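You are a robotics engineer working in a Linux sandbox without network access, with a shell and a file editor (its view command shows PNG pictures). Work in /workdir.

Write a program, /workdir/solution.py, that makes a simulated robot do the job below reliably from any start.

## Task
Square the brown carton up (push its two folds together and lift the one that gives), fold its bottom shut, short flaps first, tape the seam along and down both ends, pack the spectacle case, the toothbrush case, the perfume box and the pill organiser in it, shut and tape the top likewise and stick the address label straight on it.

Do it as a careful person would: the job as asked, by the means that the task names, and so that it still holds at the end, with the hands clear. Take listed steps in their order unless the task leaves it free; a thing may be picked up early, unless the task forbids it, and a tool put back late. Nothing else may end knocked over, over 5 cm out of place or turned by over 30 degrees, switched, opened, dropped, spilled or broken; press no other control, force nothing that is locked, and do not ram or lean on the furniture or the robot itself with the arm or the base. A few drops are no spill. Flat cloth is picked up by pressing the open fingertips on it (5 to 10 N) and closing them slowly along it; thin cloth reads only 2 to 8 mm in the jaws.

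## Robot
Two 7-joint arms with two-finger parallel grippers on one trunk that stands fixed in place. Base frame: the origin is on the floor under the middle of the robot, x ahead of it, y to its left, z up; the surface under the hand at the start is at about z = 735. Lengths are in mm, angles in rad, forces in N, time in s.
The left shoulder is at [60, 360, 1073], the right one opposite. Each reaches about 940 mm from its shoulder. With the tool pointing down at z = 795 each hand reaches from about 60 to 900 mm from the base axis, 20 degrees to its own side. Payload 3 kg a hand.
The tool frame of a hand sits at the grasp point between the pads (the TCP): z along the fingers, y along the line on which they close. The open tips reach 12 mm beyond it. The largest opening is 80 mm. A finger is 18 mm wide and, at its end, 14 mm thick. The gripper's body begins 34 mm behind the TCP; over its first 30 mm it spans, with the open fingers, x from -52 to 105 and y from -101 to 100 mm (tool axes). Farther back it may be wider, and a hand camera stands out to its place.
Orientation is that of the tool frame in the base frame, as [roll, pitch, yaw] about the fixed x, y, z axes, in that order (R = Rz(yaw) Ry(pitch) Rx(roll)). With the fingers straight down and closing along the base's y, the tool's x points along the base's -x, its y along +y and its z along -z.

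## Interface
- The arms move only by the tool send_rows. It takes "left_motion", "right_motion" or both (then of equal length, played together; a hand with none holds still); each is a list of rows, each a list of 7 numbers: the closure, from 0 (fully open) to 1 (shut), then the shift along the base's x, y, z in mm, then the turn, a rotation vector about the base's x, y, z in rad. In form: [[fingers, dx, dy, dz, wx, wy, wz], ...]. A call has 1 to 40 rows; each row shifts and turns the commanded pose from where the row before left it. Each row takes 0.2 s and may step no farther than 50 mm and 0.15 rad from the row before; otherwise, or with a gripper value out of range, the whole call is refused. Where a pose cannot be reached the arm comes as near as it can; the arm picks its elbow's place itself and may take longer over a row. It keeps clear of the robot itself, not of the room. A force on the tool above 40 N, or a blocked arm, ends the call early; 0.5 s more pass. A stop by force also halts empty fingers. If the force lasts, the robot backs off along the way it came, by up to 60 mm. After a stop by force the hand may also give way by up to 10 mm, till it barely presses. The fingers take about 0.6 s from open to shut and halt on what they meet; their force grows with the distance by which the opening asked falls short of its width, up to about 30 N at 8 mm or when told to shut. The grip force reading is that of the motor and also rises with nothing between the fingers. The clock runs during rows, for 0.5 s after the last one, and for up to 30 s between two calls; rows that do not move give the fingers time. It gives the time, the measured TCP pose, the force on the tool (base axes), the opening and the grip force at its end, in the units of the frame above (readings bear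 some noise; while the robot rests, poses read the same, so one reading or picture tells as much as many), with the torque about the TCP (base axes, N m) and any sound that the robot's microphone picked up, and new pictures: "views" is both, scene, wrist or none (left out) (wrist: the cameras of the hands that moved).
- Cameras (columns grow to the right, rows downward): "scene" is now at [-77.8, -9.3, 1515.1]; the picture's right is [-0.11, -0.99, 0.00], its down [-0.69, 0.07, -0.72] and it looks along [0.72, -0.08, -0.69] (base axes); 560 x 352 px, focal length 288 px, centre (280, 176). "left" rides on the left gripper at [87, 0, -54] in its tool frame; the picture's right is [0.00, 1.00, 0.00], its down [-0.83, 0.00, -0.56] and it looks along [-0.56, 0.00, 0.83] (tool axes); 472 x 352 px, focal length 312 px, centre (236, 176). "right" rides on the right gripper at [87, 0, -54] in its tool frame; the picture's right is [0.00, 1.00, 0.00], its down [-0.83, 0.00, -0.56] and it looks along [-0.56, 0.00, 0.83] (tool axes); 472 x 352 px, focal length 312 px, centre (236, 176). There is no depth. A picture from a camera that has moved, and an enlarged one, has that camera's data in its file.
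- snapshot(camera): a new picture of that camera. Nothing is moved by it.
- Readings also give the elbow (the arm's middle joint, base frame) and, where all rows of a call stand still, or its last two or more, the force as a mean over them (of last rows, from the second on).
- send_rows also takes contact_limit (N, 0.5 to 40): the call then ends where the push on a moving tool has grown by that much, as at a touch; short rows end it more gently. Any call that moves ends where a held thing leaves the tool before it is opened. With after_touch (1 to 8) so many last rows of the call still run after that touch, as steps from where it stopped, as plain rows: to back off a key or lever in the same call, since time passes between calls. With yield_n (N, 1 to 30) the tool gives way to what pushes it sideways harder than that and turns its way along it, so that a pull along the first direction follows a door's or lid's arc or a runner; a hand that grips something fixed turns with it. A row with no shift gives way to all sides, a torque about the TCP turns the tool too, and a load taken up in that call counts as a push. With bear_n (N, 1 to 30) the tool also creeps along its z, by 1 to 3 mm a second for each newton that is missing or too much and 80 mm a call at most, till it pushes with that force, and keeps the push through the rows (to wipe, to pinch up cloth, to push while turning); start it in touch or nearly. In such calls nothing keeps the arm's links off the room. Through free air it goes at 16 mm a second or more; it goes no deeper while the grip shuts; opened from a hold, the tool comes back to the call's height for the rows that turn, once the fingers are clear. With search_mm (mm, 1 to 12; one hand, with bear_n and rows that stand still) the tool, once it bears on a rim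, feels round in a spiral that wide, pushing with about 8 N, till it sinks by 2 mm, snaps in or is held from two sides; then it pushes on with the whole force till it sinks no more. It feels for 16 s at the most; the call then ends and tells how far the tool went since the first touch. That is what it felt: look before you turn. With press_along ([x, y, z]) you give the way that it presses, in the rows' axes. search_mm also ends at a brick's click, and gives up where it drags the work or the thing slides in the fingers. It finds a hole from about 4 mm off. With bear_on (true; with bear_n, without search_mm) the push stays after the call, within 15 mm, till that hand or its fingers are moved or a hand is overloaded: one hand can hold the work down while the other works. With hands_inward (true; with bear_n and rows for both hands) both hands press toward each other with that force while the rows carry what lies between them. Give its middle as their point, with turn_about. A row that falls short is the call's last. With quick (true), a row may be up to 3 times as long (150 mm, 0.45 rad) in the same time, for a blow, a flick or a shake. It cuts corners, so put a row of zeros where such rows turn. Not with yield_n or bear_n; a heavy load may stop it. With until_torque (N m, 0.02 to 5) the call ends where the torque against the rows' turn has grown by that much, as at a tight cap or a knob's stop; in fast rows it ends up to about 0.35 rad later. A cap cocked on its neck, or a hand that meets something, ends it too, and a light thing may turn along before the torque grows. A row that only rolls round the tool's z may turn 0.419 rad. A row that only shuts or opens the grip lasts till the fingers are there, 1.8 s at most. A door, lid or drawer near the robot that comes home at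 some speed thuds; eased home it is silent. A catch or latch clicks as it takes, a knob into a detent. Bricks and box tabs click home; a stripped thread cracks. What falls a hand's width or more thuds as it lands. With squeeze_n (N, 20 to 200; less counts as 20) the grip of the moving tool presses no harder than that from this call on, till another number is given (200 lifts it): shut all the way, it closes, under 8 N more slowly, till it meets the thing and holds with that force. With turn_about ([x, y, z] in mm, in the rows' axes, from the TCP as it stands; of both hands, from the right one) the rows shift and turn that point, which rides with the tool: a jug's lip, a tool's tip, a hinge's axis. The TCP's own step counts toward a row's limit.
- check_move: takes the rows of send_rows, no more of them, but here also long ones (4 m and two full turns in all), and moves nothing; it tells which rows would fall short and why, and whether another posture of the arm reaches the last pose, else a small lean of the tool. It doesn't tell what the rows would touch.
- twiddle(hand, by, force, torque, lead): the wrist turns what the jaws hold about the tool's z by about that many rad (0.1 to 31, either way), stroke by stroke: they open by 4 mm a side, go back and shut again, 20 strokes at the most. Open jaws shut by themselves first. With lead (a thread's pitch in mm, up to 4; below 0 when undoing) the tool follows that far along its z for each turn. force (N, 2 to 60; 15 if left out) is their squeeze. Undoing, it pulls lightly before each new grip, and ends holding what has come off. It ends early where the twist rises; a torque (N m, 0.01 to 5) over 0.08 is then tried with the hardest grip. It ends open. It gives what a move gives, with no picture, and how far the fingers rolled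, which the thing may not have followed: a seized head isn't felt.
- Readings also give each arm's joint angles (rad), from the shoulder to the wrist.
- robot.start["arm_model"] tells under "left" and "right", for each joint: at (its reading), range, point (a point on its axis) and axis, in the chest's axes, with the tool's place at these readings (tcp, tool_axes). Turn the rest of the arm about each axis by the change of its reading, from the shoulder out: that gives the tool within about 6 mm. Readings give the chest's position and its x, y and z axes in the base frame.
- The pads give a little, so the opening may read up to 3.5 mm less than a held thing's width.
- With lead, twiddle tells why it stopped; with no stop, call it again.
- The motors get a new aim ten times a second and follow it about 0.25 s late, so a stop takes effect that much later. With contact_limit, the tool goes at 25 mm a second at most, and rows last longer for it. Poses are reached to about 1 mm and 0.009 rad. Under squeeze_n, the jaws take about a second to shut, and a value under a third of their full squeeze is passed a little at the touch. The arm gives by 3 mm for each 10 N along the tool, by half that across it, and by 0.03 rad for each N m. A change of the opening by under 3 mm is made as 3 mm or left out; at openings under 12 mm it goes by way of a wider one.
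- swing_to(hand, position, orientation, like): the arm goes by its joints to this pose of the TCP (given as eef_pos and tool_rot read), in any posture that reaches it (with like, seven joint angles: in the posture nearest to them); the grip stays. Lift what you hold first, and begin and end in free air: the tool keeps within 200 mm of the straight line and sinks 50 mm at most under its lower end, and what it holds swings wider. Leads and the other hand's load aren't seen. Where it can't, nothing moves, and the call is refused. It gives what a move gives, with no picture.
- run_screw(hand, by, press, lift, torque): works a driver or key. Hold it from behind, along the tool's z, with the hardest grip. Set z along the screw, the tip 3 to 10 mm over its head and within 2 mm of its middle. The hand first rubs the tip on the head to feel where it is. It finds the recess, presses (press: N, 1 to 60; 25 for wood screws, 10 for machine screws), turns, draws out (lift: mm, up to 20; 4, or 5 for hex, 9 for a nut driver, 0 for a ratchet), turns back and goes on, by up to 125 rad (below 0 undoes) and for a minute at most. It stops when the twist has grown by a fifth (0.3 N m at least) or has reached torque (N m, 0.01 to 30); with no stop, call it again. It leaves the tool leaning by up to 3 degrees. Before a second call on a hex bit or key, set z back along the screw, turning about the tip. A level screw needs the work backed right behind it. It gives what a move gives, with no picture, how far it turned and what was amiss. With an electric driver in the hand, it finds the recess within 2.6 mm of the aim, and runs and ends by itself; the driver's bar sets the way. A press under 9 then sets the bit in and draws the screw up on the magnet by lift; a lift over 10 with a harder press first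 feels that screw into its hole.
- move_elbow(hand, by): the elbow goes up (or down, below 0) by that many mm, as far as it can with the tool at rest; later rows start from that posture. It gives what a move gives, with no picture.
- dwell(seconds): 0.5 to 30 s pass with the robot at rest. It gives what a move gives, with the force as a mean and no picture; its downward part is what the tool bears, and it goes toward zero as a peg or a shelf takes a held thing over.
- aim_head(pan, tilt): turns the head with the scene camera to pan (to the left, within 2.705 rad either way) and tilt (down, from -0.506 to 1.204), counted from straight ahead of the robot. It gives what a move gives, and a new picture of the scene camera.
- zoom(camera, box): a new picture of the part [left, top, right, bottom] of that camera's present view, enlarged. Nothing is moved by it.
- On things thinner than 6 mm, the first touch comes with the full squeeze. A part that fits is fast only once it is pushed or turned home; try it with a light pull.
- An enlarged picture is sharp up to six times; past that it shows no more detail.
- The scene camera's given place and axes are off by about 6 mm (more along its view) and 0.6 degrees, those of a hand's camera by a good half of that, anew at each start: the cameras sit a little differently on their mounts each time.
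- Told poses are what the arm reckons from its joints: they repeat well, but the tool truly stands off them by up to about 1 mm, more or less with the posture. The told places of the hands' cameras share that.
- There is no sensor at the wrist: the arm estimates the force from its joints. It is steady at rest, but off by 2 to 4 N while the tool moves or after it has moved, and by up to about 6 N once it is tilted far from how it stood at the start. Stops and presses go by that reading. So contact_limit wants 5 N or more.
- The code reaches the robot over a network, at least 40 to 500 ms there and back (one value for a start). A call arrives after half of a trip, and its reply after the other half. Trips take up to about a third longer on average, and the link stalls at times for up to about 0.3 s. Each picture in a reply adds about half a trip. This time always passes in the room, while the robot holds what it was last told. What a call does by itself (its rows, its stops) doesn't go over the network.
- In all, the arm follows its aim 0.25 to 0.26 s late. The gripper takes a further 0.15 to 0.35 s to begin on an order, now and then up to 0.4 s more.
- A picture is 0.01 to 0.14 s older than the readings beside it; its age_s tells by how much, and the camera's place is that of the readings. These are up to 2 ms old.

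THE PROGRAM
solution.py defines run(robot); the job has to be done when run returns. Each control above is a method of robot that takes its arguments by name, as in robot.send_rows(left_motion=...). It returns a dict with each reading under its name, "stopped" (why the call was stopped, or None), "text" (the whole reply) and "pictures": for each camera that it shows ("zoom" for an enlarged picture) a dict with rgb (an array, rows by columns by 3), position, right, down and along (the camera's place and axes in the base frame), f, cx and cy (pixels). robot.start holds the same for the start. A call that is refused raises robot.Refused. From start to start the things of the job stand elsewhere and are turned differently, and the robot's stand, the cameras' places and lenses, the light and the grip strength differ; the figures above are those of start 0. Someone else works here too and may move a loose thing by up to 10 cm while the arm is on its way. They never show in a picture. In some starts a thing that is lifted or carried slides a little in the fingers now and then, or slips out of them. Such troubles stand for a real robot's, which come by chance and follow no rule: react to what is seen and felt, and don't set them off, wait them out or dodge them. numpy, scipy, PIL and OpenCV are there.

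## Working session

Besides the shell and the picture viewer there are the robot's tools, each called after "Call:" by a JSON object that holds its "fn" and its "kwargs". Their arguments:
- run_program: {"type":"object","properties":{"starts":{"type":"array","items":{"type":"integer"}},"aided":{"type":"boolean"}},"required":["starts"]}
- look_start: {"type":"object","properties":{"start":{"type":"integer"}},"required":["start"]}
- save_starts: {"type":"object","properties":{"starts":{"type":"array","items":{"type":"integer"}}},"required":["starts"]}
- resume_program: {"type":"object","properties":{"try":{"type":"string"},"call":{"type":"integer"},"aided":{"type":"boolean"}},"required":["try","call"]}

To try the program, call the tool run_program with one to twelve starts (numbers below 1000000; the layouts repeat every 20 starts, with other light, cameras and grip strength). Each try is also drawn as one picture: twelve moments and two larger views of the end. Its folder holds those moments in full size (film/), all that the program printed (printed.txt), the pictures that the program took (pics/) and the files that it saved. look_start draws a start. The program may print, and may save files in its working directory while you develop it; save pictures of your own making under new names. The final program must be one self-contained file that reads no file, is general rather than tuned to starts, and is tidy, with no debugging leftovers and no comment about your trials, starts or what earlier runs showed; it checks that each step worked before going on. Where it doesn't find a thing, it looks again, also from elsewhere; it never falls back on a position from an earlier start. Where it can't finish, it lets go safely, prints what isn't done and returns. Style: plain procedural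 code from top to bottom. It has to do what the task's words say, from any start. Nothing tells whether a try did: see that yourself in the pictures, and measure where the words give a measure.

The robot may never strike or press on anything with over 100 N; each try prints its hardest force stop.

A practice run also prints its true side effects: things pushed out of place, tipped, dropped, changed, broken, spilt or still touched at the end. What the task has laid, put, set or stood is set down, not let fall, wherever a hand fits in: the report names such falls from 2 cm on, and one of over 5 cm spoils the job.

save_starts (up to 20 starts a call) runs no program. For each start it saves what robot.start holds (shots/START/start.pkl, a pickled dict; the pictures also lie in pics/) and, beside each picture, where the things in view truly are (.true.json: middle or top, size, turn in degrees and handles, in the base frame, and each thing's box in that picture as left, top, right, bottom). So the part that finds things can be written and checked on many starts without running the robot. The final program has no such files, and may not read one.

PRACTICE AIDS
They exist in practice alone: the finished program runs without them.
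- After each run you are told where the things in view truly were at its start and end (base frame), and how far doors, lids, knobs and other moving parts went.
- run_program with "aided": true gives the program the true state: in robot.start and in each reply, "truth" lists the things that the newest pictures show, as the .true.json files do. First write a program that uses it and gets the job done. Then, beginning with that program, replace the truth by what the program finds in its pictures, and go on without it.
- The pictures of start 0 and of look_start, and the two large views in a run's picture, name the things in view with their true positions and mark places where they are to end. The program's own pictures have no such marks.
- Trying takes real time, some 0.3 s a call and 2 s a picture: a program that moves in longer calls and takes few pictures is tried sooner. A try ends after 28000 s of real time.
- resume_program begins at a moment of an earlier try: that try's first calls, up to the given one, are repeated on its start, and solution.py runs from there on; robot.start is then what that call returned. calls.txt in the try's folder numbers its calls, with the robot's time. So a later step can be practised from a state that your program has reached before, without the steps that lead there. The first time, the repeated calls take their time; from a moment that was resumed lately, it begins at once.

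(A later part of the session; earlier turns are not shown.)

```bash
cd /workdir; cat src/a_base.py src/b_kin.py src/c_models.py
```

```text
"""Make up a flat carton, pack it, tape it and label it with two arms.

Lengths are in mm, forces in N, joint angles in rad and all other angles in degrees.
A pose is (position, rotation matrix); a waypoint may add the closure of the fingers.
Things are modelled as sets of boxes, which serve both to find them in pictures and to keep clear of them.
"""
from itertools import product

import cv2
import numpy as np
from scipy.optimize import least_squares
from scipy.spatial.transform import Rotation

HANDS = ('left', 'right')
UP = np.array([0., 0., 1.])
TABLE, TABLE_LENGTH = 735., 1100.

# The latest readings, the commanded poses and what is known of the cameras and the things.
S = {}


# ---------------------------------------------------------------- geometry

def vec(*values):
    return np.array(values, float)


def unit(v):
    return v / np.linalg.norm(v)


def sin(angle):
    return np.sin(np.radians(angle))


def cos(angle):
    return np.cos(np.radians(angle))


def turn(axis, angle):
    return Rotation.from_rotvec(unit(axis) * np.radians(angle)).as_matrix()


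def heading(yaw):
    """The level direction of this yaw and the one to its right."""
    return vec(cos(yaw), sin(yaw), 0), vec(sin(yaw), -cos(yaw), 0)


def wrap(angle, period=180):
    return (angle + period / 2) % period - period / 2


def tool(z, side):
    """Tool orientation with the fingers along z and the camera toward side."""
    z = unit(z)
    x = unit(side - z * (side @ z))
    return np.column_stack([x, np.cross(z, x), z])


def other_way(route):
    """The same route with the two fingers swapped."""
    return [(w[0], w[1] * vec(-1, -1, 1), *w[2:]) for w in route]


def between(a, b, step, angle):
    """Poses from a (left out) to b in steps of at most step mm and angle rad."""
    shift, spin = b[0] - a[0], Rotation.from_matrix(b[1] @ a[1].T).as_rotvec()
    n = int(max(np.linalg.norm(shift) / step, np.linalg.norm(spin) / angle)) + 1
    return [(a[0] + shift * s, Rotation.from_rotvec(spin * s).as_matrix() @ a[1]) for s in np.arange(1, n + 1) / n]


def dense(route, step=40, angle=.15):
    return [route[0][:2]] + [p for a, b in zip(route, route[1:]) for p in between(a, b, step, angle)]


CORNERS = np.array([[i, j, k] for i in (0, 1) for j in (0, 1) for k in (0, 1)], float)


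def block(low, high, axes=np.eye(3), origin=0.):
    """The eight corners of the box from low to high, in axes given as rows."""
    return origin + (np.array(low) + CORNERS * np.subtract(high, low)) @ np.array(axes)


def stand(boxes, x, y, yaw):
    """Boxes given in a thing's own frame, put on the table at this place."""
    return np.array(boxes) @ turn(UP, yaw).T + vec(x, y, TABLE)


def distance(points, boxes):
    """How far each point lies outside the nearest of the boxes (below 0 inside)."""
    nearest = np.full(points.shape[:-1], 999.)
    for box in boxes:
        sides = box[[4, 2, 1]] - box[0]
        size = np.linalg.norm(sides, axis=1)
        out = np.abs((points - box.mean(0)) @ (sides.T / size)) - size / 2
        nearest = np.minimum(nearest, np.linalg.norm(np.maximum(out, 0), axis=-1) + np.minimum(out.max(-1), 0))
    return nearest


# ---------------------------------------------------------------- the arms' kinematics

LIMITS = np.array([[-2.862, 2.862], [-1.727, 1.727], [-2.862, 2.862], [.105, 3.036],
                   [-2.862, 2.862], [-.575, 3.124], [-3.647, 2.076]])
SHOULDER = {'left': vec(60, 360, 1073), 'right': vec(60, -360, 1073)}
SENSE = {'left': vec(-1, 1, -1, 1, -1, 1, -1), 'right': np.ones(7)}
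LINKS = np.array([[0, 0, 0], [0, 0, 0], [0, 0, 316], [82.5, 0, 0], [-82.5, 0, 384], [0, 0, 0], [-88, 0, 0]])
REST = vec(0, -.5, 0, 1.9, 0, 1.74, 0)
# Balls that fill an arm, as (link, centre, radius), and a hand without its fingers, as (centre, radius).
ARM_BALLS = [(2, (0, 0, 0), 58), (2, (0, 0, -100), 62), (3, (0, 68, 0), 50), (3, (0, -68, 0), 50),
             (3, (-82.5, 0, 80), 60), (4, (0, 0, -200), 62), (4, (0, 0, 0), 58), (4, (0, 85, 0), 48),
             (4, (0, -85, 0), 48), (6, (0, 0, -35), 50), (6, (0, 0, 60), 50)]
ARM_RADII = np.array([ball[2] for ball in ARM_BALLS])
HAND_BALLS = np.array([(0, y, z, r) for y in (-80, -54, -27, 0, 27, 54, 80) for z, r in ((-56, 23), (-80, 27))]
                      + [(-37, 0, -60, 15), (-37, 0, -80, 15), (55, 0, -68, 16), (86, 0, -62, 19)])


def about(axis, angles):
    matrix = np.zeros(np.shape(angles) + (3, 3))
    j, k = (axis + 1) % 3, (axis + 2) % 3
    matrix[..., axis, axis] = 1
    matrix[..., j, j] = matrix[..., k, k] = np.cos(angles)
    matrix[..., k, j] = np.sin(angles)
    matrix[..., j, k] = -np.sin(angles)
    return matrix


def chain(hand, q):
    """The frames of the seven joints and of the tool, for any array of postures."""
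    q = q * SENSE[hand]
    p, R, frames = SHOULDER[hand], np.eye(3), []
    for i in range(7):
        p = p + R @ LINKS[i]
        R = R @ about(1 if i % 2 else 2, q[..., i])
        frames.append((p + 0 * R[..., 0], R))
    return frames + [(p + 207 * R[..., 2], R)]


def arm_balls(hand, q):
    frames = chain(hand, q)
    return np.stack([frames[i][0] + frames[i][1] @ vec(*centre) for i, centre, _ in ARM_BALLS], -2)


def hand_balls(p, R, closure=0.):
    """Rows of centre and radius that fill a hand with its fingers."""
    half = 40 * (1 - closure)
    fingers = [(0, side * (half + r - 1), z, r) for side in (1, -1) for z, r in ((5, 8), (-9, 10), (-24, 13))]
    balls = np.vstack([fingers, HAND_BALLS])
    return np.c_[p + balls[:, :3] @ R.T, balls[:, 3]]


def swept(route):
    """The balls of a hand all along a route."""
    return np.vstack([hand_balls(*route[0])] + [hand_balls(p, R, *b[2:]) for a, b in zip(route, route[1:]) for p, R in between(a, b, 12, .12)])


def specks(boxes):
    """Balls of no size all over the boxes."""
    shares = np.mgrid[0:1:9j, 0:1:3j, 0:1:3j].reshape(3, -1).T
    return np.vstack([np.c_[box[0] + shares @ (box[[4, 2, 1]] - box[0]), 0 * shares[:, 0]] for box in boxes])


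def room(balls, boxes, by=0.):
    """The least gap between the boxes and the balls, shifted by so much; it is exact up to 30 mm."""
    low = balls[balls[:, 2] - balls[:, 3] < np.max(boxes, axis=(0, 1))[2] + 30]
    return (distance(low[:, :3] + by, boxes) - low[:, 3]).min(initial=30)


def postures(hand, p, R, n=120):
    """All postures that reach a pose, for n angles of the last joint."""
    q7 = np.tile(np.linspace(-np.pi, np.pi, n, endpoint=False), 4)
    wrist_over, shoulder = np.repeat([0, 0, 1, 1], n), np.repeat([1, -1, 1, -1], n)
    R6 = R @ about(2, -q7)
    wrist = p - 207 * R[:, 2] + 88 * R6[..., 0] - SHOULDER[hand]
    a, b = 316 * 384 - 82.5 ** 2, 82.5 * 700
    with np.errstate(invalid='ignore', divide='ignore'):
        q4 = np.arctan2(b, a) + np.arccos(((wrist ** 2).sum(1) - 2 * 82.5 ** 2 - 316 ** 2 - 384 ** 2) / 2 / np.hypot(a, b))
        u = about(1, -q4) @ vec(82.5, 0, 316) + LINKS[4]
        w = np.einsum('nji,nj->ni', R6, wrist)
        q5 = np.arcsin(-w[:, 1] / u[:, 0])
    q5 = np.where(wrist_over, np.pi - q5, q5)
    q6 = np.arctan2(u[:, 0] * np.cos(q5), u[:, 2]) - np.arctan2(w[:, 0], w[:, 2])
    z = R6 @ about(1, -q6) @ about(2, -q5) @ about(1, -q4)
    q1 = np.arctan2(shoulder * z[:, 1, 2], shoulder * z[:, 0, 2])
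    q2 = shoulder * np.arccos(np.clip(z[:, 2, 2], -1, 1))
    q3 = np.arctan2(shoulder * z[:, 2, 1], -shoulder * z[:, 2, 0])
    q = np.stack([q1, q2, q3, q4, q5, q6, q7], 1) * SENSE[hand]
    q = wrap(q[np.isfinite(q).all(1)] - LIMITS.mean(1), 2 * np.pi) + LIMITS.mean(1)
    return q[((q > LIMITS[:, 0]) & (q < LIMITS[:, 1])).all(1)]


def in_reach(hand, waypoint):
    """Whether the arm gets there without stretching out straight."""
    return (postures(hand, *waypoint[:2])[:, 3] > .75).any()


def track(hand, q, poses):
    """The joint paths (pose, posture, joint) that the arm takes along the poses from the postures q."""
    q, path = np.atleast_2d(q), []
    for p, R in poses:
        for _ in range(3):
            frames = chain(hand, q)
            tip, facing = frames[-1]
            axes = np.stack([frames[i][1][..., 1 if i % 2 else 2] * SENSE[hand][i] for i in range(7)], 1)
            arms = tip[:, None] - np.stack([frames[i][0] for i in range(7)], 1)
            J = np.concatenate([np.cross(axes, arms) / 1000, axes], 2)
            error = np.concatenate([(p - tip) / 1000, Rotation.from_matrix(R @ facing.transpose(0, 2, 1)).as_rotvec()], 1)
            change = J @ np.linalg.solve(J.transpose(0, 2, 1) @ J + 1e-4 * np.eye(6), error[..., None])
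            q = q + np.clip(change[..., 0], -.3, .3)
        path.append(q)


# ---------------------------------------------------------------- the things

# The carton: half its inside length and width, half the walls' height, the flaps' length, the card's thickness.
HALF_LONG, HALF_WIDE, HALF_HIGH, FLAP, CARD = 120., 85., 50.5, 85., 3.5
SHORT_HINGE = HALF_HIGH - CARD
# The height of the upper hinge line over the table, on the other flaps and on the closed bottom.
RIM = {False: 2 * HALF_HIGH + FLAP + .5, True: 2 * HALF_HIGH + 2}
# The upper flaps' angles inward, from the right long one round by the short one ahead.
OPEN, TUCKED, SPREAD, SHUT = (0, 0, 0, 0), (0, 60, 0, 60), (-64, 0, -64, 0), (90, 90, 90, 90)
# The things to pack, in order: their size, and how much smaller their round edges make them look.
ITEMS = {'spectacle case': ((145, 52, 34), 10), 'perfume box': ((85, 45, 36), 2),
         'toothbrush case': ((185, 32, 26), 7), 'pill organiser': ((125, 34, 22), 5)}
# How high the label lies on its feeder, and how far to the right of the seam its middle is to go.
LABEL_HEIGHT, LABEL_LANE = 75., -43.
# The tape gun lies on its side. Its frame: from the middle of the handle, x toward the roller, z up.
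GUN_HEIGHT = 29.
ROLLER = vec(236, -33, 0)
GUN = np.array([block((-57, -10, -14), (70, 10, 14)), block((0, -1, -25), (134, 1, 25), turn(UP, 59.7), vec(167.5, 64.7, 0))]
               + [block((-52, -14, -26), (52, 14, 26), turn(UP, a), vec(130.5, 26, 0)) for a in range(0, 180, 30)])
# What its side plate leaves in sight when it lies overturned.
OVERTURNED_GUN = np.array([block((-57, -10, -21), (54, 10, 7))]
                          + [[(130.5 + side * half, y, z) for half, y in edges for side in (1, -1) for z in (-27, 23)]
                             for edges in (((50, -43), (37, -65)), ((37, -65), (14, -78)))])


def panels(corners, hinge, lower, upper):
    """The walls round these four corners and their flaps, folded inward by the given angles (None for no flap)."""
    boxes = []
    for i in range(4):
        start, along = corners[i], corners[(i + 1) % 4] - corners[i]
        length = np.linalg.norm(along)
        along = along / length
        out = np.cross(along, hinge)
        boxes.append(block((0, 0, -HALF_HIGH), (length, CARD, HALF_HIGH), (along, out, hinge), start))
        for way, angle in ((-hinge, lower[i]), (hinge, upper[i])):
            if angle is not None:
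                axes = along, out * cos(angle) + way * sin(angle), way * cos(angle) - out * sin(angle)
                boxes.append(block((2.5, 0, 0), (length - 2.5, CARD, FLAP), axes, start + way * (SHORT_HINGE if i % 2 else HALF_HIGH)))
    return np.array(boxes)


def flat_carton(x, y, yaw):
    """The carton lying flat about the middle between its folds; its own y runs to the fold that lies on the table."""
    low, lifted = CARD, CARD + 2 * HALF_WIDE * sin(2)
    corners = [vec(0, 205, low), vec(0, -35, low), vec(0, -205, lifted), vec(0, 35, lifted)]
    return stand(panels(corners, vec(-1, 0, 0), [0] * 4, [0] * 4), x, y, yaw)


def carton(x, y, yaw, right=0., ahead=0., left=0., behind=0., shear=0., upright=False):
    """The standing carton, its seam along yaw, with the angles of its upper flaps."""
    z, lean = RIM[upright] - HALF_HIGH, HALF_WIDE * sin(shear)
    corners = [vec(a * HALF_LONG + b * lean, b * HALF_WIDE * cos(shear), z) for a, b in ((-1, -1), (1, -1), (1, 1), (-1, 1))]
    return stand(panels(corners, UP, [90 if upright else 0] * 4, [right, ahead, left, behind]), x, y, yaw)


def brick(x, y, yaw, size):
    return stand([block((-size[0] / 2, -size[1] / 2, 0), (size[0] / 2, size[1] / 2, size[2]))], x, y, yaw)


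def gun(x, y, yaw):
    return stand(GUN + UP * GUN_HEIGHT, x, y, yaw)


def overturned_gun(x, y, yaw):
    return stand(OVERTURNED_GUN + UP * GUN_HEIGHT, x, y, yaw)


def label(x, y, yaw, height=LABEL_HEIGHT):
    """The label, its long side along yaw."""
    return stand([block((-57, -38, height - .3), (57, 38, height))], x, y, yaw)


def feeder(x, y, yaw):
    """The feeder under the label at this place, with the label's free end."""
    return stand([block((-33, -60, 0), (85, 60, LABEL_HEIGHT)), block((-57, -38, LABEL_HEIGHT - 3), (0, 38, LABEL_HEIGHT))], x, y, yaw)
```

```bash
cd /workdir; cat src/e_routes.py src/f_move.py
```

```text
# ---------------------------------------------------------------- routes

def tip_at(point, z, side, closure):
    """The waypoint that puts the middle between the fingertips on a point."""
    R = tool(z, side)
    return point - 12 * R[:, 2], R, closure


def raised(waypoint, shift):
    return (waypoint[0] + shift, *waypoint[1:])


def carton_axes(place, upright):
    """The seam's direction u, the direction w to its right, and points from the middle of the upper hinge lines."""
    u, w = heading(place[2])
    return u, w, lambda a, b, h: vec(place[0], place[1], TABLE + RIM[upright] + h) + u * a + w * b


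def half_diagonal(angle):
    """How far the flat carton's two folds are from its middle when they have opened by this angle."""
    return np.hypot(HALF_LONG + HALF_WIDE * cos(angle), HALF_WIDE * sin(angle))


def squaring_routes(flat, goal):
    """Stages of (step, {hand: route}) that square the flat carton up and stand it at goal, bottom flaps up."""
    def pair(middle, frame, left, right, lean):
        ways = []
        for side, offset in ((1, left), (-1, right)):
            R = frame @ turn(vec(1, 0, 0), -side * lean) @ tool(-UP, vec(0, side, 0))
            ways.append((middle + frame @ offset - R @ vec(-9, 0, 12), R, .48))
        return ways

    def folds(angle, push):
        """Where the two folds are when the walls have opened by this angle and the right fold has risen."""
        tilt = angle * .415
        return (vec(-8, 205 - 240 * (1 - cos(tilt)) - push, 3.5 + 240 * sin(tilt) + min(angle, 1)),
                vec(-8, -205 + 170 * (1 - cos(angle - tilt)) + push, 9 + 170 * sin(angle - tilt) - min(angle, 3)))

    def lying(angle, push, lean=7, height=0):
        return pair(vec(flat[0], flat[1], TABLE + height), turn(UP, flat[2]), *folds(angle, push), lean)

    def carried(x, y, z, angle, lean, roll, yaw):
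        half = half_diagonal(angle) - 2
        return pair(vec(x, y, z), turn(UP, yaw) @ turn(vec(0, 1, 0), roll), vec(-8, half, 0), vec(-8, -half, 0), lean)

    def carry(*keys):
        return [carried(*key) for a, (*b, rows) in zip(keys, keys[1:]) for key in np.linspace(a[:7], b, rows + 1)[1:]]

    start = vec(flat[0], flat[1], TABLE) + turn(UP, flat[2]) @ (sum(folds(88, 2)) / 2 * vec(0, 1, 1))
    air, down = vec(goal[0] - 10, goal[1] + 20, 950), vec(goal[0], goal[1], TABLE + HALF_HIGH + FLAP)
    yaw = goal[2] - 53
    keys = [(*start, 88, 78, 0, flat[2]), (*start + 20 * UP, 89, 90, 0, flat[2], 3), (*air, 90, 90, 0, 0, 9), (*air, 94, 90, 90, 0, 14),
            (*down + 15 * UP, 97, 90, 90, yaw, 8), (*down, 98, 90, 90, yaw, 3), (*down, 127, 90, 90, yaw, 12),
            (*down, 127, 90, 90, yaw, 10), (*down, 60, 90, 90, yaw, 13)]
    stages = [(45, [lying(0, -9, 7, 130)]), (15, [lying(0, -9, 7, 45), lying(0, -9, 7, 10)]), (5, [lying(0, -9)]), (4, [lying(0, 7)]),
              (5, [lying(6, 7), lying(12, 7), lying(20, 6), lying(28, 5)]), (10, [lying(42, 4), lying(55, 3)]),
              (45, [lying(*key) for key in (*np.linspace((57, 3, 11), (85, 2, 50), 12), *np.linspace((86, 2, 57), (88, 2, 78), 4))]),
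              (45, carry(*keys[:5])), (45, carry(*keys[4:]))]
    stages.append((45, [[raised(way, 150 * UP) for way in stages[-1][1][-1]]]))
    return [(step, {hand: [both[i] for both in ways] for i, hand in enumerate(HANDS)}) for step, ways in stages]


def bending_route(hand, place, shear, goal, angle):
    """One hand's part in pushing the standing carton's folds together till they open by this angle, and leaving it at goal."""
    def fold(place, opened, gap, height):
        out = heading(place[2] + 35 - shear * .37)[0] * (1 if hand == 'left' else -1)
        middle = vec(place[0], place[1], TABLE + 150 + height)
        return tip_at(middle + out * (half_diagonal(opened) + gap), -out * cos(15) - UP * sin(15), UP, .72)

    return ([fold(place, 90 - shear, 35, 150), fold(place, 90 - shear, 35, 0), fold(place, 110, 0, 0)]
            + [fold(goal, angle, 0, 0), fold(goal, 90, 35, 0), fold(goal, 90, 35, 150)])


def tucking_route(hand, place, side):
    """One hand's part in bending a short bottom flap far inward, where it keeps the carton square."""
    u, w, at = carton_axes(place, False)
    out = u * np.sign(u[1]) * (1 if hand == 'left' else -1)

    def finger(angle):
        lean = np.interp(angle, [-20, 30, 128], [14, 20, 32])
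        point = at(0, -26 * side, -CARD) + out * HALF_LONG + 46 * (UP * cos(angle) - out * sin(angle))
        point += (out * cos(angle) + UP * sin(angle)) * (CARD + 14 * abs(cos(angle + lean)))
        return tip_at(point, -out * sin(lean) - UP * cos(lean), w * side, 1.)

    above = raised(finger(-20), 70 * UP)
    return [above] + [finger(a) for a in (*np.linspace(-20, 128, 20), 110, 90, 70, 50)] + [above]


def dragging_routes(place, shear, goal, upright):
    """Routes that pinch one of the two flaps that stand up and drag the carton to goal, clear of the table's edge."""
    routes = []
    spin = wrap(goal[2] - place[2])
    for side in (1, -1):
        def pinch(share, height, closure):
            x, y, yaw = place + share * vec(goal[0] - place[0], goal[1] - place[1], spin)
            inside = S['table'][0] + 118 - 2 * abs(yaw - 90) if 0 < share < 1 and not upright else 0
            u, w, at = carton_axes((max(x, inside), y, yaw), upright)
            if upright:
                return at(side * (HALF_LONG + CARD / 2), 0, 60 + height), tool(-UP, w), closure
            return at(-side * HALF_WIDE * sin(shear), side * (HALF_WIDE * cos(shear) + CARD / 2), 67 + height), tool(-UP, u), closure

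        route = [pinch(0, 90, .4), pinch(0, 0, .4)] + [pinch(s, 0, 1) for s in np.linspace(0, 1, 9)] + [pinch(1, 0, .4), pinch(1, 90, .4)]
        routes += [route, other_way(route)]
    return routes


def closing_routes(place, upright, flaps):
    """The parts of both hands in shutting the upper flaps, which stand at these angles."""
    u, w, at = carton_axes(place, upright)
    far, near = flaps[0], flaps[2]

    def level(depth, b, h, closure, pitch, roll=0):
        side = UP * cos(roll) - w * sin(roll)
        return tip_at(at(HALF_LONG - depth, b, h), -u * cos(pitch) - side * sin(pitch), side, closure)

    def pinch(angle, closure, depth=33):
        return level(depth, HALF_WIDE - 68 * sin(angle) + 1.75 * cos(angle), 68 * cos(angle) + 1.75 * sin(angle), closure, 8, angle)

    def straddle(depth, b, h):
        return tip_at(at(depth + 40 - HALF_LONG, b, h) + 9 * leaning[:, 0], leaning[:, 2], w, 0.)

    def above(a, b, h):
        return tip_at(at(a, b, h), -UP, -u, 0.)

    def hook(angle, depth, gap):
        """One open finger behind the near long flap, depth below its edge."""
        edge = at(50, -HALF_WIDE, 0) + (w * sin(angle) + UP * cos(angle)) * FLAP - (w * cos(angle) - UP * sin(angle)) * CARD
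        back, across = w * sin(angle * .45) + UP * cos(angle * .45), w * cos(angle * .45) - UP * sin(angle * .45)
        return tip_at(edge + across * (40 - gap) - back * depth, -back, -u, 0.)

    leaning = tool(w * sin(25) - UP * cos(25), w)
    near_short = [(-15, 10, 130), (-15, 10, 62), (-3, 10, 62), (29, 10, 55), (52, 6, 35), (56, 6, 29)]
    far_short = [(-25, 130), (-15, 58), (0, 58), (34, 54), (34, 25), (34, -8)]
    held = straddle(80, 2, -6)
    return {
        'shorts': {'left': [level(d, 40, h + 8.5, 1., 15) for d, h in far_short], 'right': [straddle(*x) for x in near_short]},
        'hold shorts': {'right': [straddle(63, 2, 11), straddle(80, 2, 7), held]},
        'reach long': {'left': [level(-20, 40, 25, 1., 15), pinch(far, .3, -20), pinch(far, .3)]},
        'first long': {'left': [pinch(a, 1.) for a in np.linspace(far, 62, int((62 - far) / 8) + 1)]},
        'cross over': {'right': [raised(held, UP * h - w * 15) for h in (25, 125)] + [above(50, -57, 120)] * int(near < -20)
                       + [hook(near, -35, 16), hook(near, 22, 16)]},
        'second long': {'right': [hook(a, 16 - a / 10, 0) for a in np.arange(near + 10, -4, 10)]
                        + [above(50, 70 * sin(a) - 3.5 * cos(a) - 45, 70 * cos(a) + 3.5 * sin(a)) for a in (10, 20, 32, 43)] + [above(50, 0, 36)]},
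        'let go': {'left': [pinch(62, .75), pinch(62, .75, -20)]},
        'press': {'right': [above(50, 0, 3)]},
        'reach seam': {'left': [level(-20, 0, 40, 0., 20), level(30, 0, 25, 0., 20)]},
        'take over': {'left': [level(30, 0, 3, 0., 20)]},
        'shift': {'right': [above(50, 0, 40), above(-85, 0, 40), above(-85, 0, 10)]},
        'press again': {'right': [above(-85, 0, -1)]}}


def hold(place, upright, beside, height):
    """The left hand's waypoint over the shut flaps: across the seam, or beside the way of the tape gun."""
    u, w, at = carton_axes(place, upright)
    a, b, bearing, lean, closure = (60, 60, 18, 45, .4) if beside else (58, -2, 42, 24, 0.)
    out = w * cos(bearing) + u * sin(bearing)
    return tip_at(at(a, b, height + 2 + 9 * sin(lean)), -out * sin(lean) - UP * cos(lean), out, closure)


# The right hand's pose in the tape gun's frame, and the arm's posture at the beginning of a strip.
GUN_GRASP = vec(56, 0, 2.5), tool(vec(sin(28), 0, -cos(28)), vec(1, 0, 0))
TAPING_POSTURE = vec(1.35, .75, -1.5, 1.8, 1.86, .91, -1.52)


def taping_routes(place, upright):
    """The parts of the tape gun's way up one end, along the seam and down the other end, its roller just off the card."""
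    u, w, at = carton_axes(place, upright)

    def roller(a, h, tilt):
        nose = -u * sin(tilt) - UP * cos(tilt)
        frame = np.column_stack([nose, np.cross(-w, nose), -w])
        return at(a, 0, h) + frame @ (GUN_GRASP[0] - ROLLER), frame @ GUN_GRASP[1], 1.

    parts = {'come': [(-160, 130, -10), (-160, 70, -25), (-152, -65, -25)],
             'first end': [(-142, -65, -25), (-140, -35, -25), (-139, -3, -25)],
             'first edge': [(-128, 16, -25), (-121, 20, -25)],
             'seam': np.linspace((-112, 18, -25), (-60, 18, 0), 6),
             'rest of seam': [*np.linspace((-30, 18, 4), (60, 18, 15), 4), *np.linspace((70, 18, 20), (112, 18, 38), 5)],
             'second edge': [(122, 15, 50), (133, 13, 56), (140, 3, 58)],
             'second end': [(139, -9, 58), (138, -30, 58), (136, -63, 58)],
             'leave': [(170, -50, 50), (170, 60, 45), (60, 80, 15), (-160, 130, -10)]}
    return {name: [roller(*x) for x in ways] for name, ways in parts.items()}


def hanging_route(place, side):
    """The way from the lying tape gun's butt up to where it hangs along the fingers, with the camera toward its nose (1) or butt."""
    route = []
    for swung, above in [(angle, 0) for angle in range(0, 61, 10)] + [(60, 75)]:
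        frame = turn(UP, place[2]) @ turn(vec(1, 0, 0), -22 * sin(swung) * sin(place[2]))
        route.append((vec(place[0], place[1], TABLE + GUN_HEIGHT) + frame @ vec(245 - 271 * cos(swung), 0, 271 * sin(swung) + above),
                      frame @ tool(vec(sin(swung / 2.2), 0, -cos(swung / 2.2)), vec(side, 0, 0)), 1.))
    return route


def turning_route(hand, place, goal):
    """One hand's part in turning the carton over about a diagonal, with a corner between its fingers."""
    def corner(middle, bearing, roll, pitch, gap):
        axis = heading(bearing)[0]
        out = axis if hand == 'left' else -axis
        z = -out * cos(pitch) - UP * sin(pitch)
        return tip_at(middle + out * (135.3 + gap + 9 * sin(pitch)), z, turn(axis, roll) @ -UP, .55)

    first, last = (place[2] - 32.8) % 180, 92
    start, end = vec(place[0], place[1], TABLE + 126), vec(goal[0], goal[1], TABLE + 74)
    air = (start + end) / 2 + UP * 116
    return ([corner(start + 110 * UP, first, 0, 15, 50), corner(start, first, 0, 15, 30)]
            + [corner(start + h * UP, first, 0, 15, -3) for h in (0, 15)]
            + [corner(air, (first + last) / 2, roll, 0, -3) for roll in range(0, 181, 15)]
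            + [corner(end + h * UP, last, 180, 15, gap) for h, gap in ((15, -3), (0, -3), (0, 35), (110, 55))])


def spreading_route(hand, place, upright):
    """One hand's part in bending a long flap far outward, so that it stays out of the way."""
    u, w, at = carton_axes(place, upright)
    out = w * np.sign(w[1]) * (1 if hand == 'left' else -1)
    near = out[0] < 0

    def finger(angle):
        lean = np.interp(angle, [0, 60, 130], [30, 10, 10] if near else [0, -5, -5])
        point = at(0, 0, 0) + out * (HALF_WIDE - max(0, lean - angle) * .3) + np.interp(angle, [0, 60], [65, 55]) * (out * sin(angle) + UP * cos(angle))
        return tip_at(point + (UP * sin(angle) - out * cos(angle)) * 9 * abs(cos(angle + lean)), -out * sin(lean) - UP * cos(lean), out, 1.)

    return ([raised(finger(-10), 90 * UP + out * 80 * near), raised(finger(-10), 45 * UP)]
            + [finger(a) for a in (-10, 15, 30, 45, 60, 75, 90, 110, 130, 110, 90, 60)] + [raised(finger(60), 120 * UP)])


# ---------------------------------------------------------------- moving

def call(name, **arguments):
    try:
        reply = getattr(S['robot'], name)(**arguments)
    except S['robot'].Refused as refusal:
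        raise RuntimeError('%s was refused: %s' % (name, refusal))
    S.update(reply)
    if 'left the tool' in (reply.get('stopped') or ''):
        S['held'] = {}
    return reply


def pose(hand):
    return vec(*S[hand + '_eef_pos']), Rotation.from_euler('xyz', S[hand + '_tool_rot']).as_matrix()


def joints(hand):
    return vec(*S[hand + '_joint angles'])


def other(hand):
    return HANDS[hand == 'left']


def move(routes, step=45, angle=.14, **options):
    """Play the hands' routes together. True if it ended at a touch that was asked for; any other stop is an error."""
    rows, aim = {hand: [] for hand in routes}, dict(S['aim'])
    for ways in zip(*routes.values()):
        changes = {}
        for hand, way in zip(routes, ways):
            changes[hand] = np.r_[way[0] - aim[hand][0], Rotation.from_matrix(way[1] @ aim[hand][1].T).as_rotvec()]
            aim[hand] = way[:2]
            S['closure'][hand] = way[2] if len(way) > 2 else S['closure'][hand]
        n = int(max(max(np.linalg.norm(c[:3]) / step, np.linalg.norm(c[3:]) / angle) for c in changes.values()) - 1e-6) + 1
        for hand in routes:
            rows[hand] += [np.r_[S['closure'][hand], changes[hand] / n].tolist()] * n
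    count = len(rows[hand])
    for part in np.array_split(np.arange(count), (count + 39) // 40):
        stopped = call('send_rows', **{hand + '_motion': rows[hand][part[0]:part[-1] + 1] for hand in routes}, **options)['stopped']
        if stopped:
            break
    for hand in routes:
        S['aim'][hand] = pose(hand) if stopped or 'bear_n' in options else aim[hand]
    if stopped and 'as much as was asked' not in stopped:
        raise RuntimeError('a move was stopped: ' + stopped)
    return bool(stopped)


def go(hand, *route, **options):
    return move({hand: route}, **options)


def shift(hand, by, **options):
    return go(hand, raised(S['aim'][hand], by), **options)


def grip(hand, closure, **options):
    go(hand, (*S['aim'][hand], closure), **options)
    return S[hand + '_width']


def bear_down(hand, force):
    """Press down and keep the push while the other hand works."""
    go(hand, *[S['aim'][hand]] * 8, bear_n=force, press_along=[0, 0, -1], bear_on=True)


def lift_off(hand, by):
    """End such a push."""
    shift(hand, by, step=15)
    S['aim'][hand] = pose(hand)


def crowding(gap, wanted):
    return 10 * np.clip(1 - gap / wanted, 0, None) ** 2


def room_boxes():
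    """The wall to the right of the table and the door frame that stands out from it."""
    near, right, _ = S['table']
    return [block((-500, right - 500, 0), (1500, right - 15, 2500)), block((-500, right - 500, 0), (near + 10, right + 105, 2500))]


def strain(hand, q, avoid=()):
    """How near the postures come to the joints' limits, the room, the things and the balls to avoid."""
    margin = np.minimum(q - LIMITS[:, 0], LIMITS[:, 1] - q)
    margin[..., 3] = np.minimum(margin[..., 3], q[..., 3] - .45)
    balls = arm_balls(hand, q)
    boxes = room_boxes() + [box for name in ('carton', 'label') for box in S['boxes'].get(name, ())]
    gap = np.minimum(distance(balls, boxes), balls[..., 2] - TABLE - 45) - ARM_RADII
    cost = crowding(margin, .35).sum(-1) + crowding(gap.min(-1), 30)
    if len(avoid):
        squares = (balls ** 2).sum(-1)[..., None] - 2 * balls @ avoid[:, :3].T + (avoid[:, :3] ** 2).sum(1)
        cost += crowding(((np.sqrt(np.maximum(squares, 0)) - avoid[:, 3]).min(-1) - ARM_RADII).min(-1), 50)
    return cost


def plan(hand, routes, avoid=(), like=None):
    """The easiest of the routes, as (cost, the posture to begin it in, route)."""
    best = (np.inf, None, None)
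    for route in routes:
        poses = dense(route)
        q = postures(hand, *poses[0])
        if len(q):
            path = track(hand, q, poses)
            miss = np.linalg.norm(chain(hand, path)[-1][0] - np.array([p for p, _ in poses])[:, None], axis=-1)
            cost = (strain(hand, path, avoid) + miss ** 2).max(0)
            if like is None:
                cost += .5 * (path[..., 1:3] ** 2).sum(-1).mean(0) + .05 * ((q - REST) ** 2).sum(1)
            else:
                cost += 10 * ((q - like) ** 2).sum(1)
            if cost.min() < best[0]:
                best = (cost.min(), q[cost.argmin()], route)
    return best


def swing_straight(hand, q, splits=3):
    """Go to a posture by the joints, in halves where the whole way is refused."""
    p, R = chain(hand, q)[-1]
    try:
        reply = call('swing_to', hand=hand, position=p.tolist(), orientation=Rotation.from_matrix(R).as_euler('xyz').tolist(), like=q.tolist())
    except RuntimeError:
        if not splits:
            raise
        swing_straight(hand, (joints(hand) + q) / 2, splits - 1)
        return swing_straight(hand, q, splits - 1)
    S['aim'][hand] = pose(hand)
    if reply['stopped']:
        raise RuntimeError('a swing was stopped: ' + reply['stopped'])


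def swing(hand, q):
    """Go to a posture: along a straight line with a load, and by way of higher ones if the direct way comes near something."""
    def nearest(q, goal):
        return np.clip(track(hand, q, between(chain(hand, q)[-1], goal, 40, .15))[-1, 0], LIMITS[:, 0] + .1, LIMITS[:, 1] - .1)

    def higher(q):
        return nearest(q, raised(chain(hand, q)[-1], 120 * UP))

    def cost(way):
        path = np.vstack([np.linspace(a, b, 14)[1:] for a, b in zip([now] + way, way)])
        fingers = np.vstack([hand_balls(p, R) for p, R in zip(*chain(hand, path)[-1])])
        apart = np.linalg.norm(fingers[:, None, :3] - arm[:, :3], axis=-1) - fingers[:, 3:] - arm[:, 3]
        return strain(hand, path, arm).max() + crowding(min(room(fingers, boxes), apart.min()), 30)

    now = joints(hand)
    if np.abs(q - now).max() < .02:
        return
    arm = np.vstack([np.c_[arm_balls(other(hand), joints(other(hand))), ARM_RADII], hand_balls(*pose(other(hand)))])
    boxes = room_boxes() + things()
    ways = [[q], [higher(q), q], [higher(now), q], [higher(now), higher(q), q], [REST, q], [higher(now), REST, higher(q), q]]
    costs = [cost(way) + .5 * len(way) for way in ways]
    if hand in S['held']:
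        line = between(chain(hand, now)[-1], chain(hand, q)[-1], 150, .5)
        ways.append([nearest(start, goal) for start, goal in zip(np.linspace(now, q, len(line) + 1)[1:], line[:-1])] + [q])
        costs.append(cost(ways[-1]) - 5)
    for posture in ways[np.argmin(costs)]:
        if np.abs(posture - joints(hand)).max() > .01:
            swing_straight(hand, posture)


def enter(hand, routes, **options):
    """Swing to the beginning of the easiest route and give that route."""
    cost, q, route = plan(hand, routes, **options)
    if cost > 100:
        raise RuntimeError('out of the reach of the %s arm' % hand)
    swing(hand, q)
    go(hand, route[0])
    return route


def rest(*hands):
    for hand in hands or HANDS:
        swing(hand, REST)


def set_down(hand, there):
    """Lower what a hand holds till it touches or is there, let it go and go up again."""
    above = S['aim'][hand]
    if go(hand, raised(there, 25 * UP), step=5, contact_limit=10):
        raise RuntimeError('something is in the way of what the hand holds')
    go(hand, raised(there, -3 * UP), step=3, contact_limit=6)
    del S['held'][hand]
    grip(hand, 1 - (S[hand + '_width'] + 10) / 80, squeeze_n=200)
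    go(hand, above, step=25)


def let_go(*hands):
    """Set down what these hands still hold, open them and take them out of the way, as far as each of these can be done."""
    def lower_carton():
        move({hand: [raised(S['aim'][hand], (TABLE + 70 - S['aim'][hand][0][2]) * UP)] for hand in HANDS}, 5, contact_limit=10)

    def put_back(hand):
        grasp = S['held'][hand]
        shift(hand, 100 * UP, step=20)
        set_down(hand, enter(hand, [[raised(grasp, 200 * UP), grasp]])[1])

    def withdraw(hand):
        S['held'].pop(hand, None)
        grip(hand, min(S['closure'][hand], .7), squeeze_n=200)
        if S['aim'][hand][0][2] < TABLE + 330:
            shift(hand, 10 * UP - 45 * S['aim'][hand][1][:, 2], step=10)
            shift(hand, 90 * UP, step=25)

    for hand in hands:
        S['aim'][hand] = pose(hand)
    if len(S['held']) == 2:
        parts = [(lower_carton,)]
    else:
        parts = [(put_back, hand) for hand in hands if hand in S['held'] and S[hand + '_width'] > 5]
    for part, *arguments in parts + [(part, hand) for part in (withdraw, rest) for hand in hands]:
        try:
            part(*arguments)
        except RuntimeError as trouble:
            print('While letting go,', trouble)


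def attempt(step, *arguments, hands=HANDS, tries=3):
    """Do a step; where it goes wrong, let go with these hands and begin it again."""
    for _ in range(tries - 1):
        try:
            return step(*arguments)
        except RuntimeError as trouble:
            print('Trying again, because', trouble)
            let_go(*hands)
    return step(*arguments)
```

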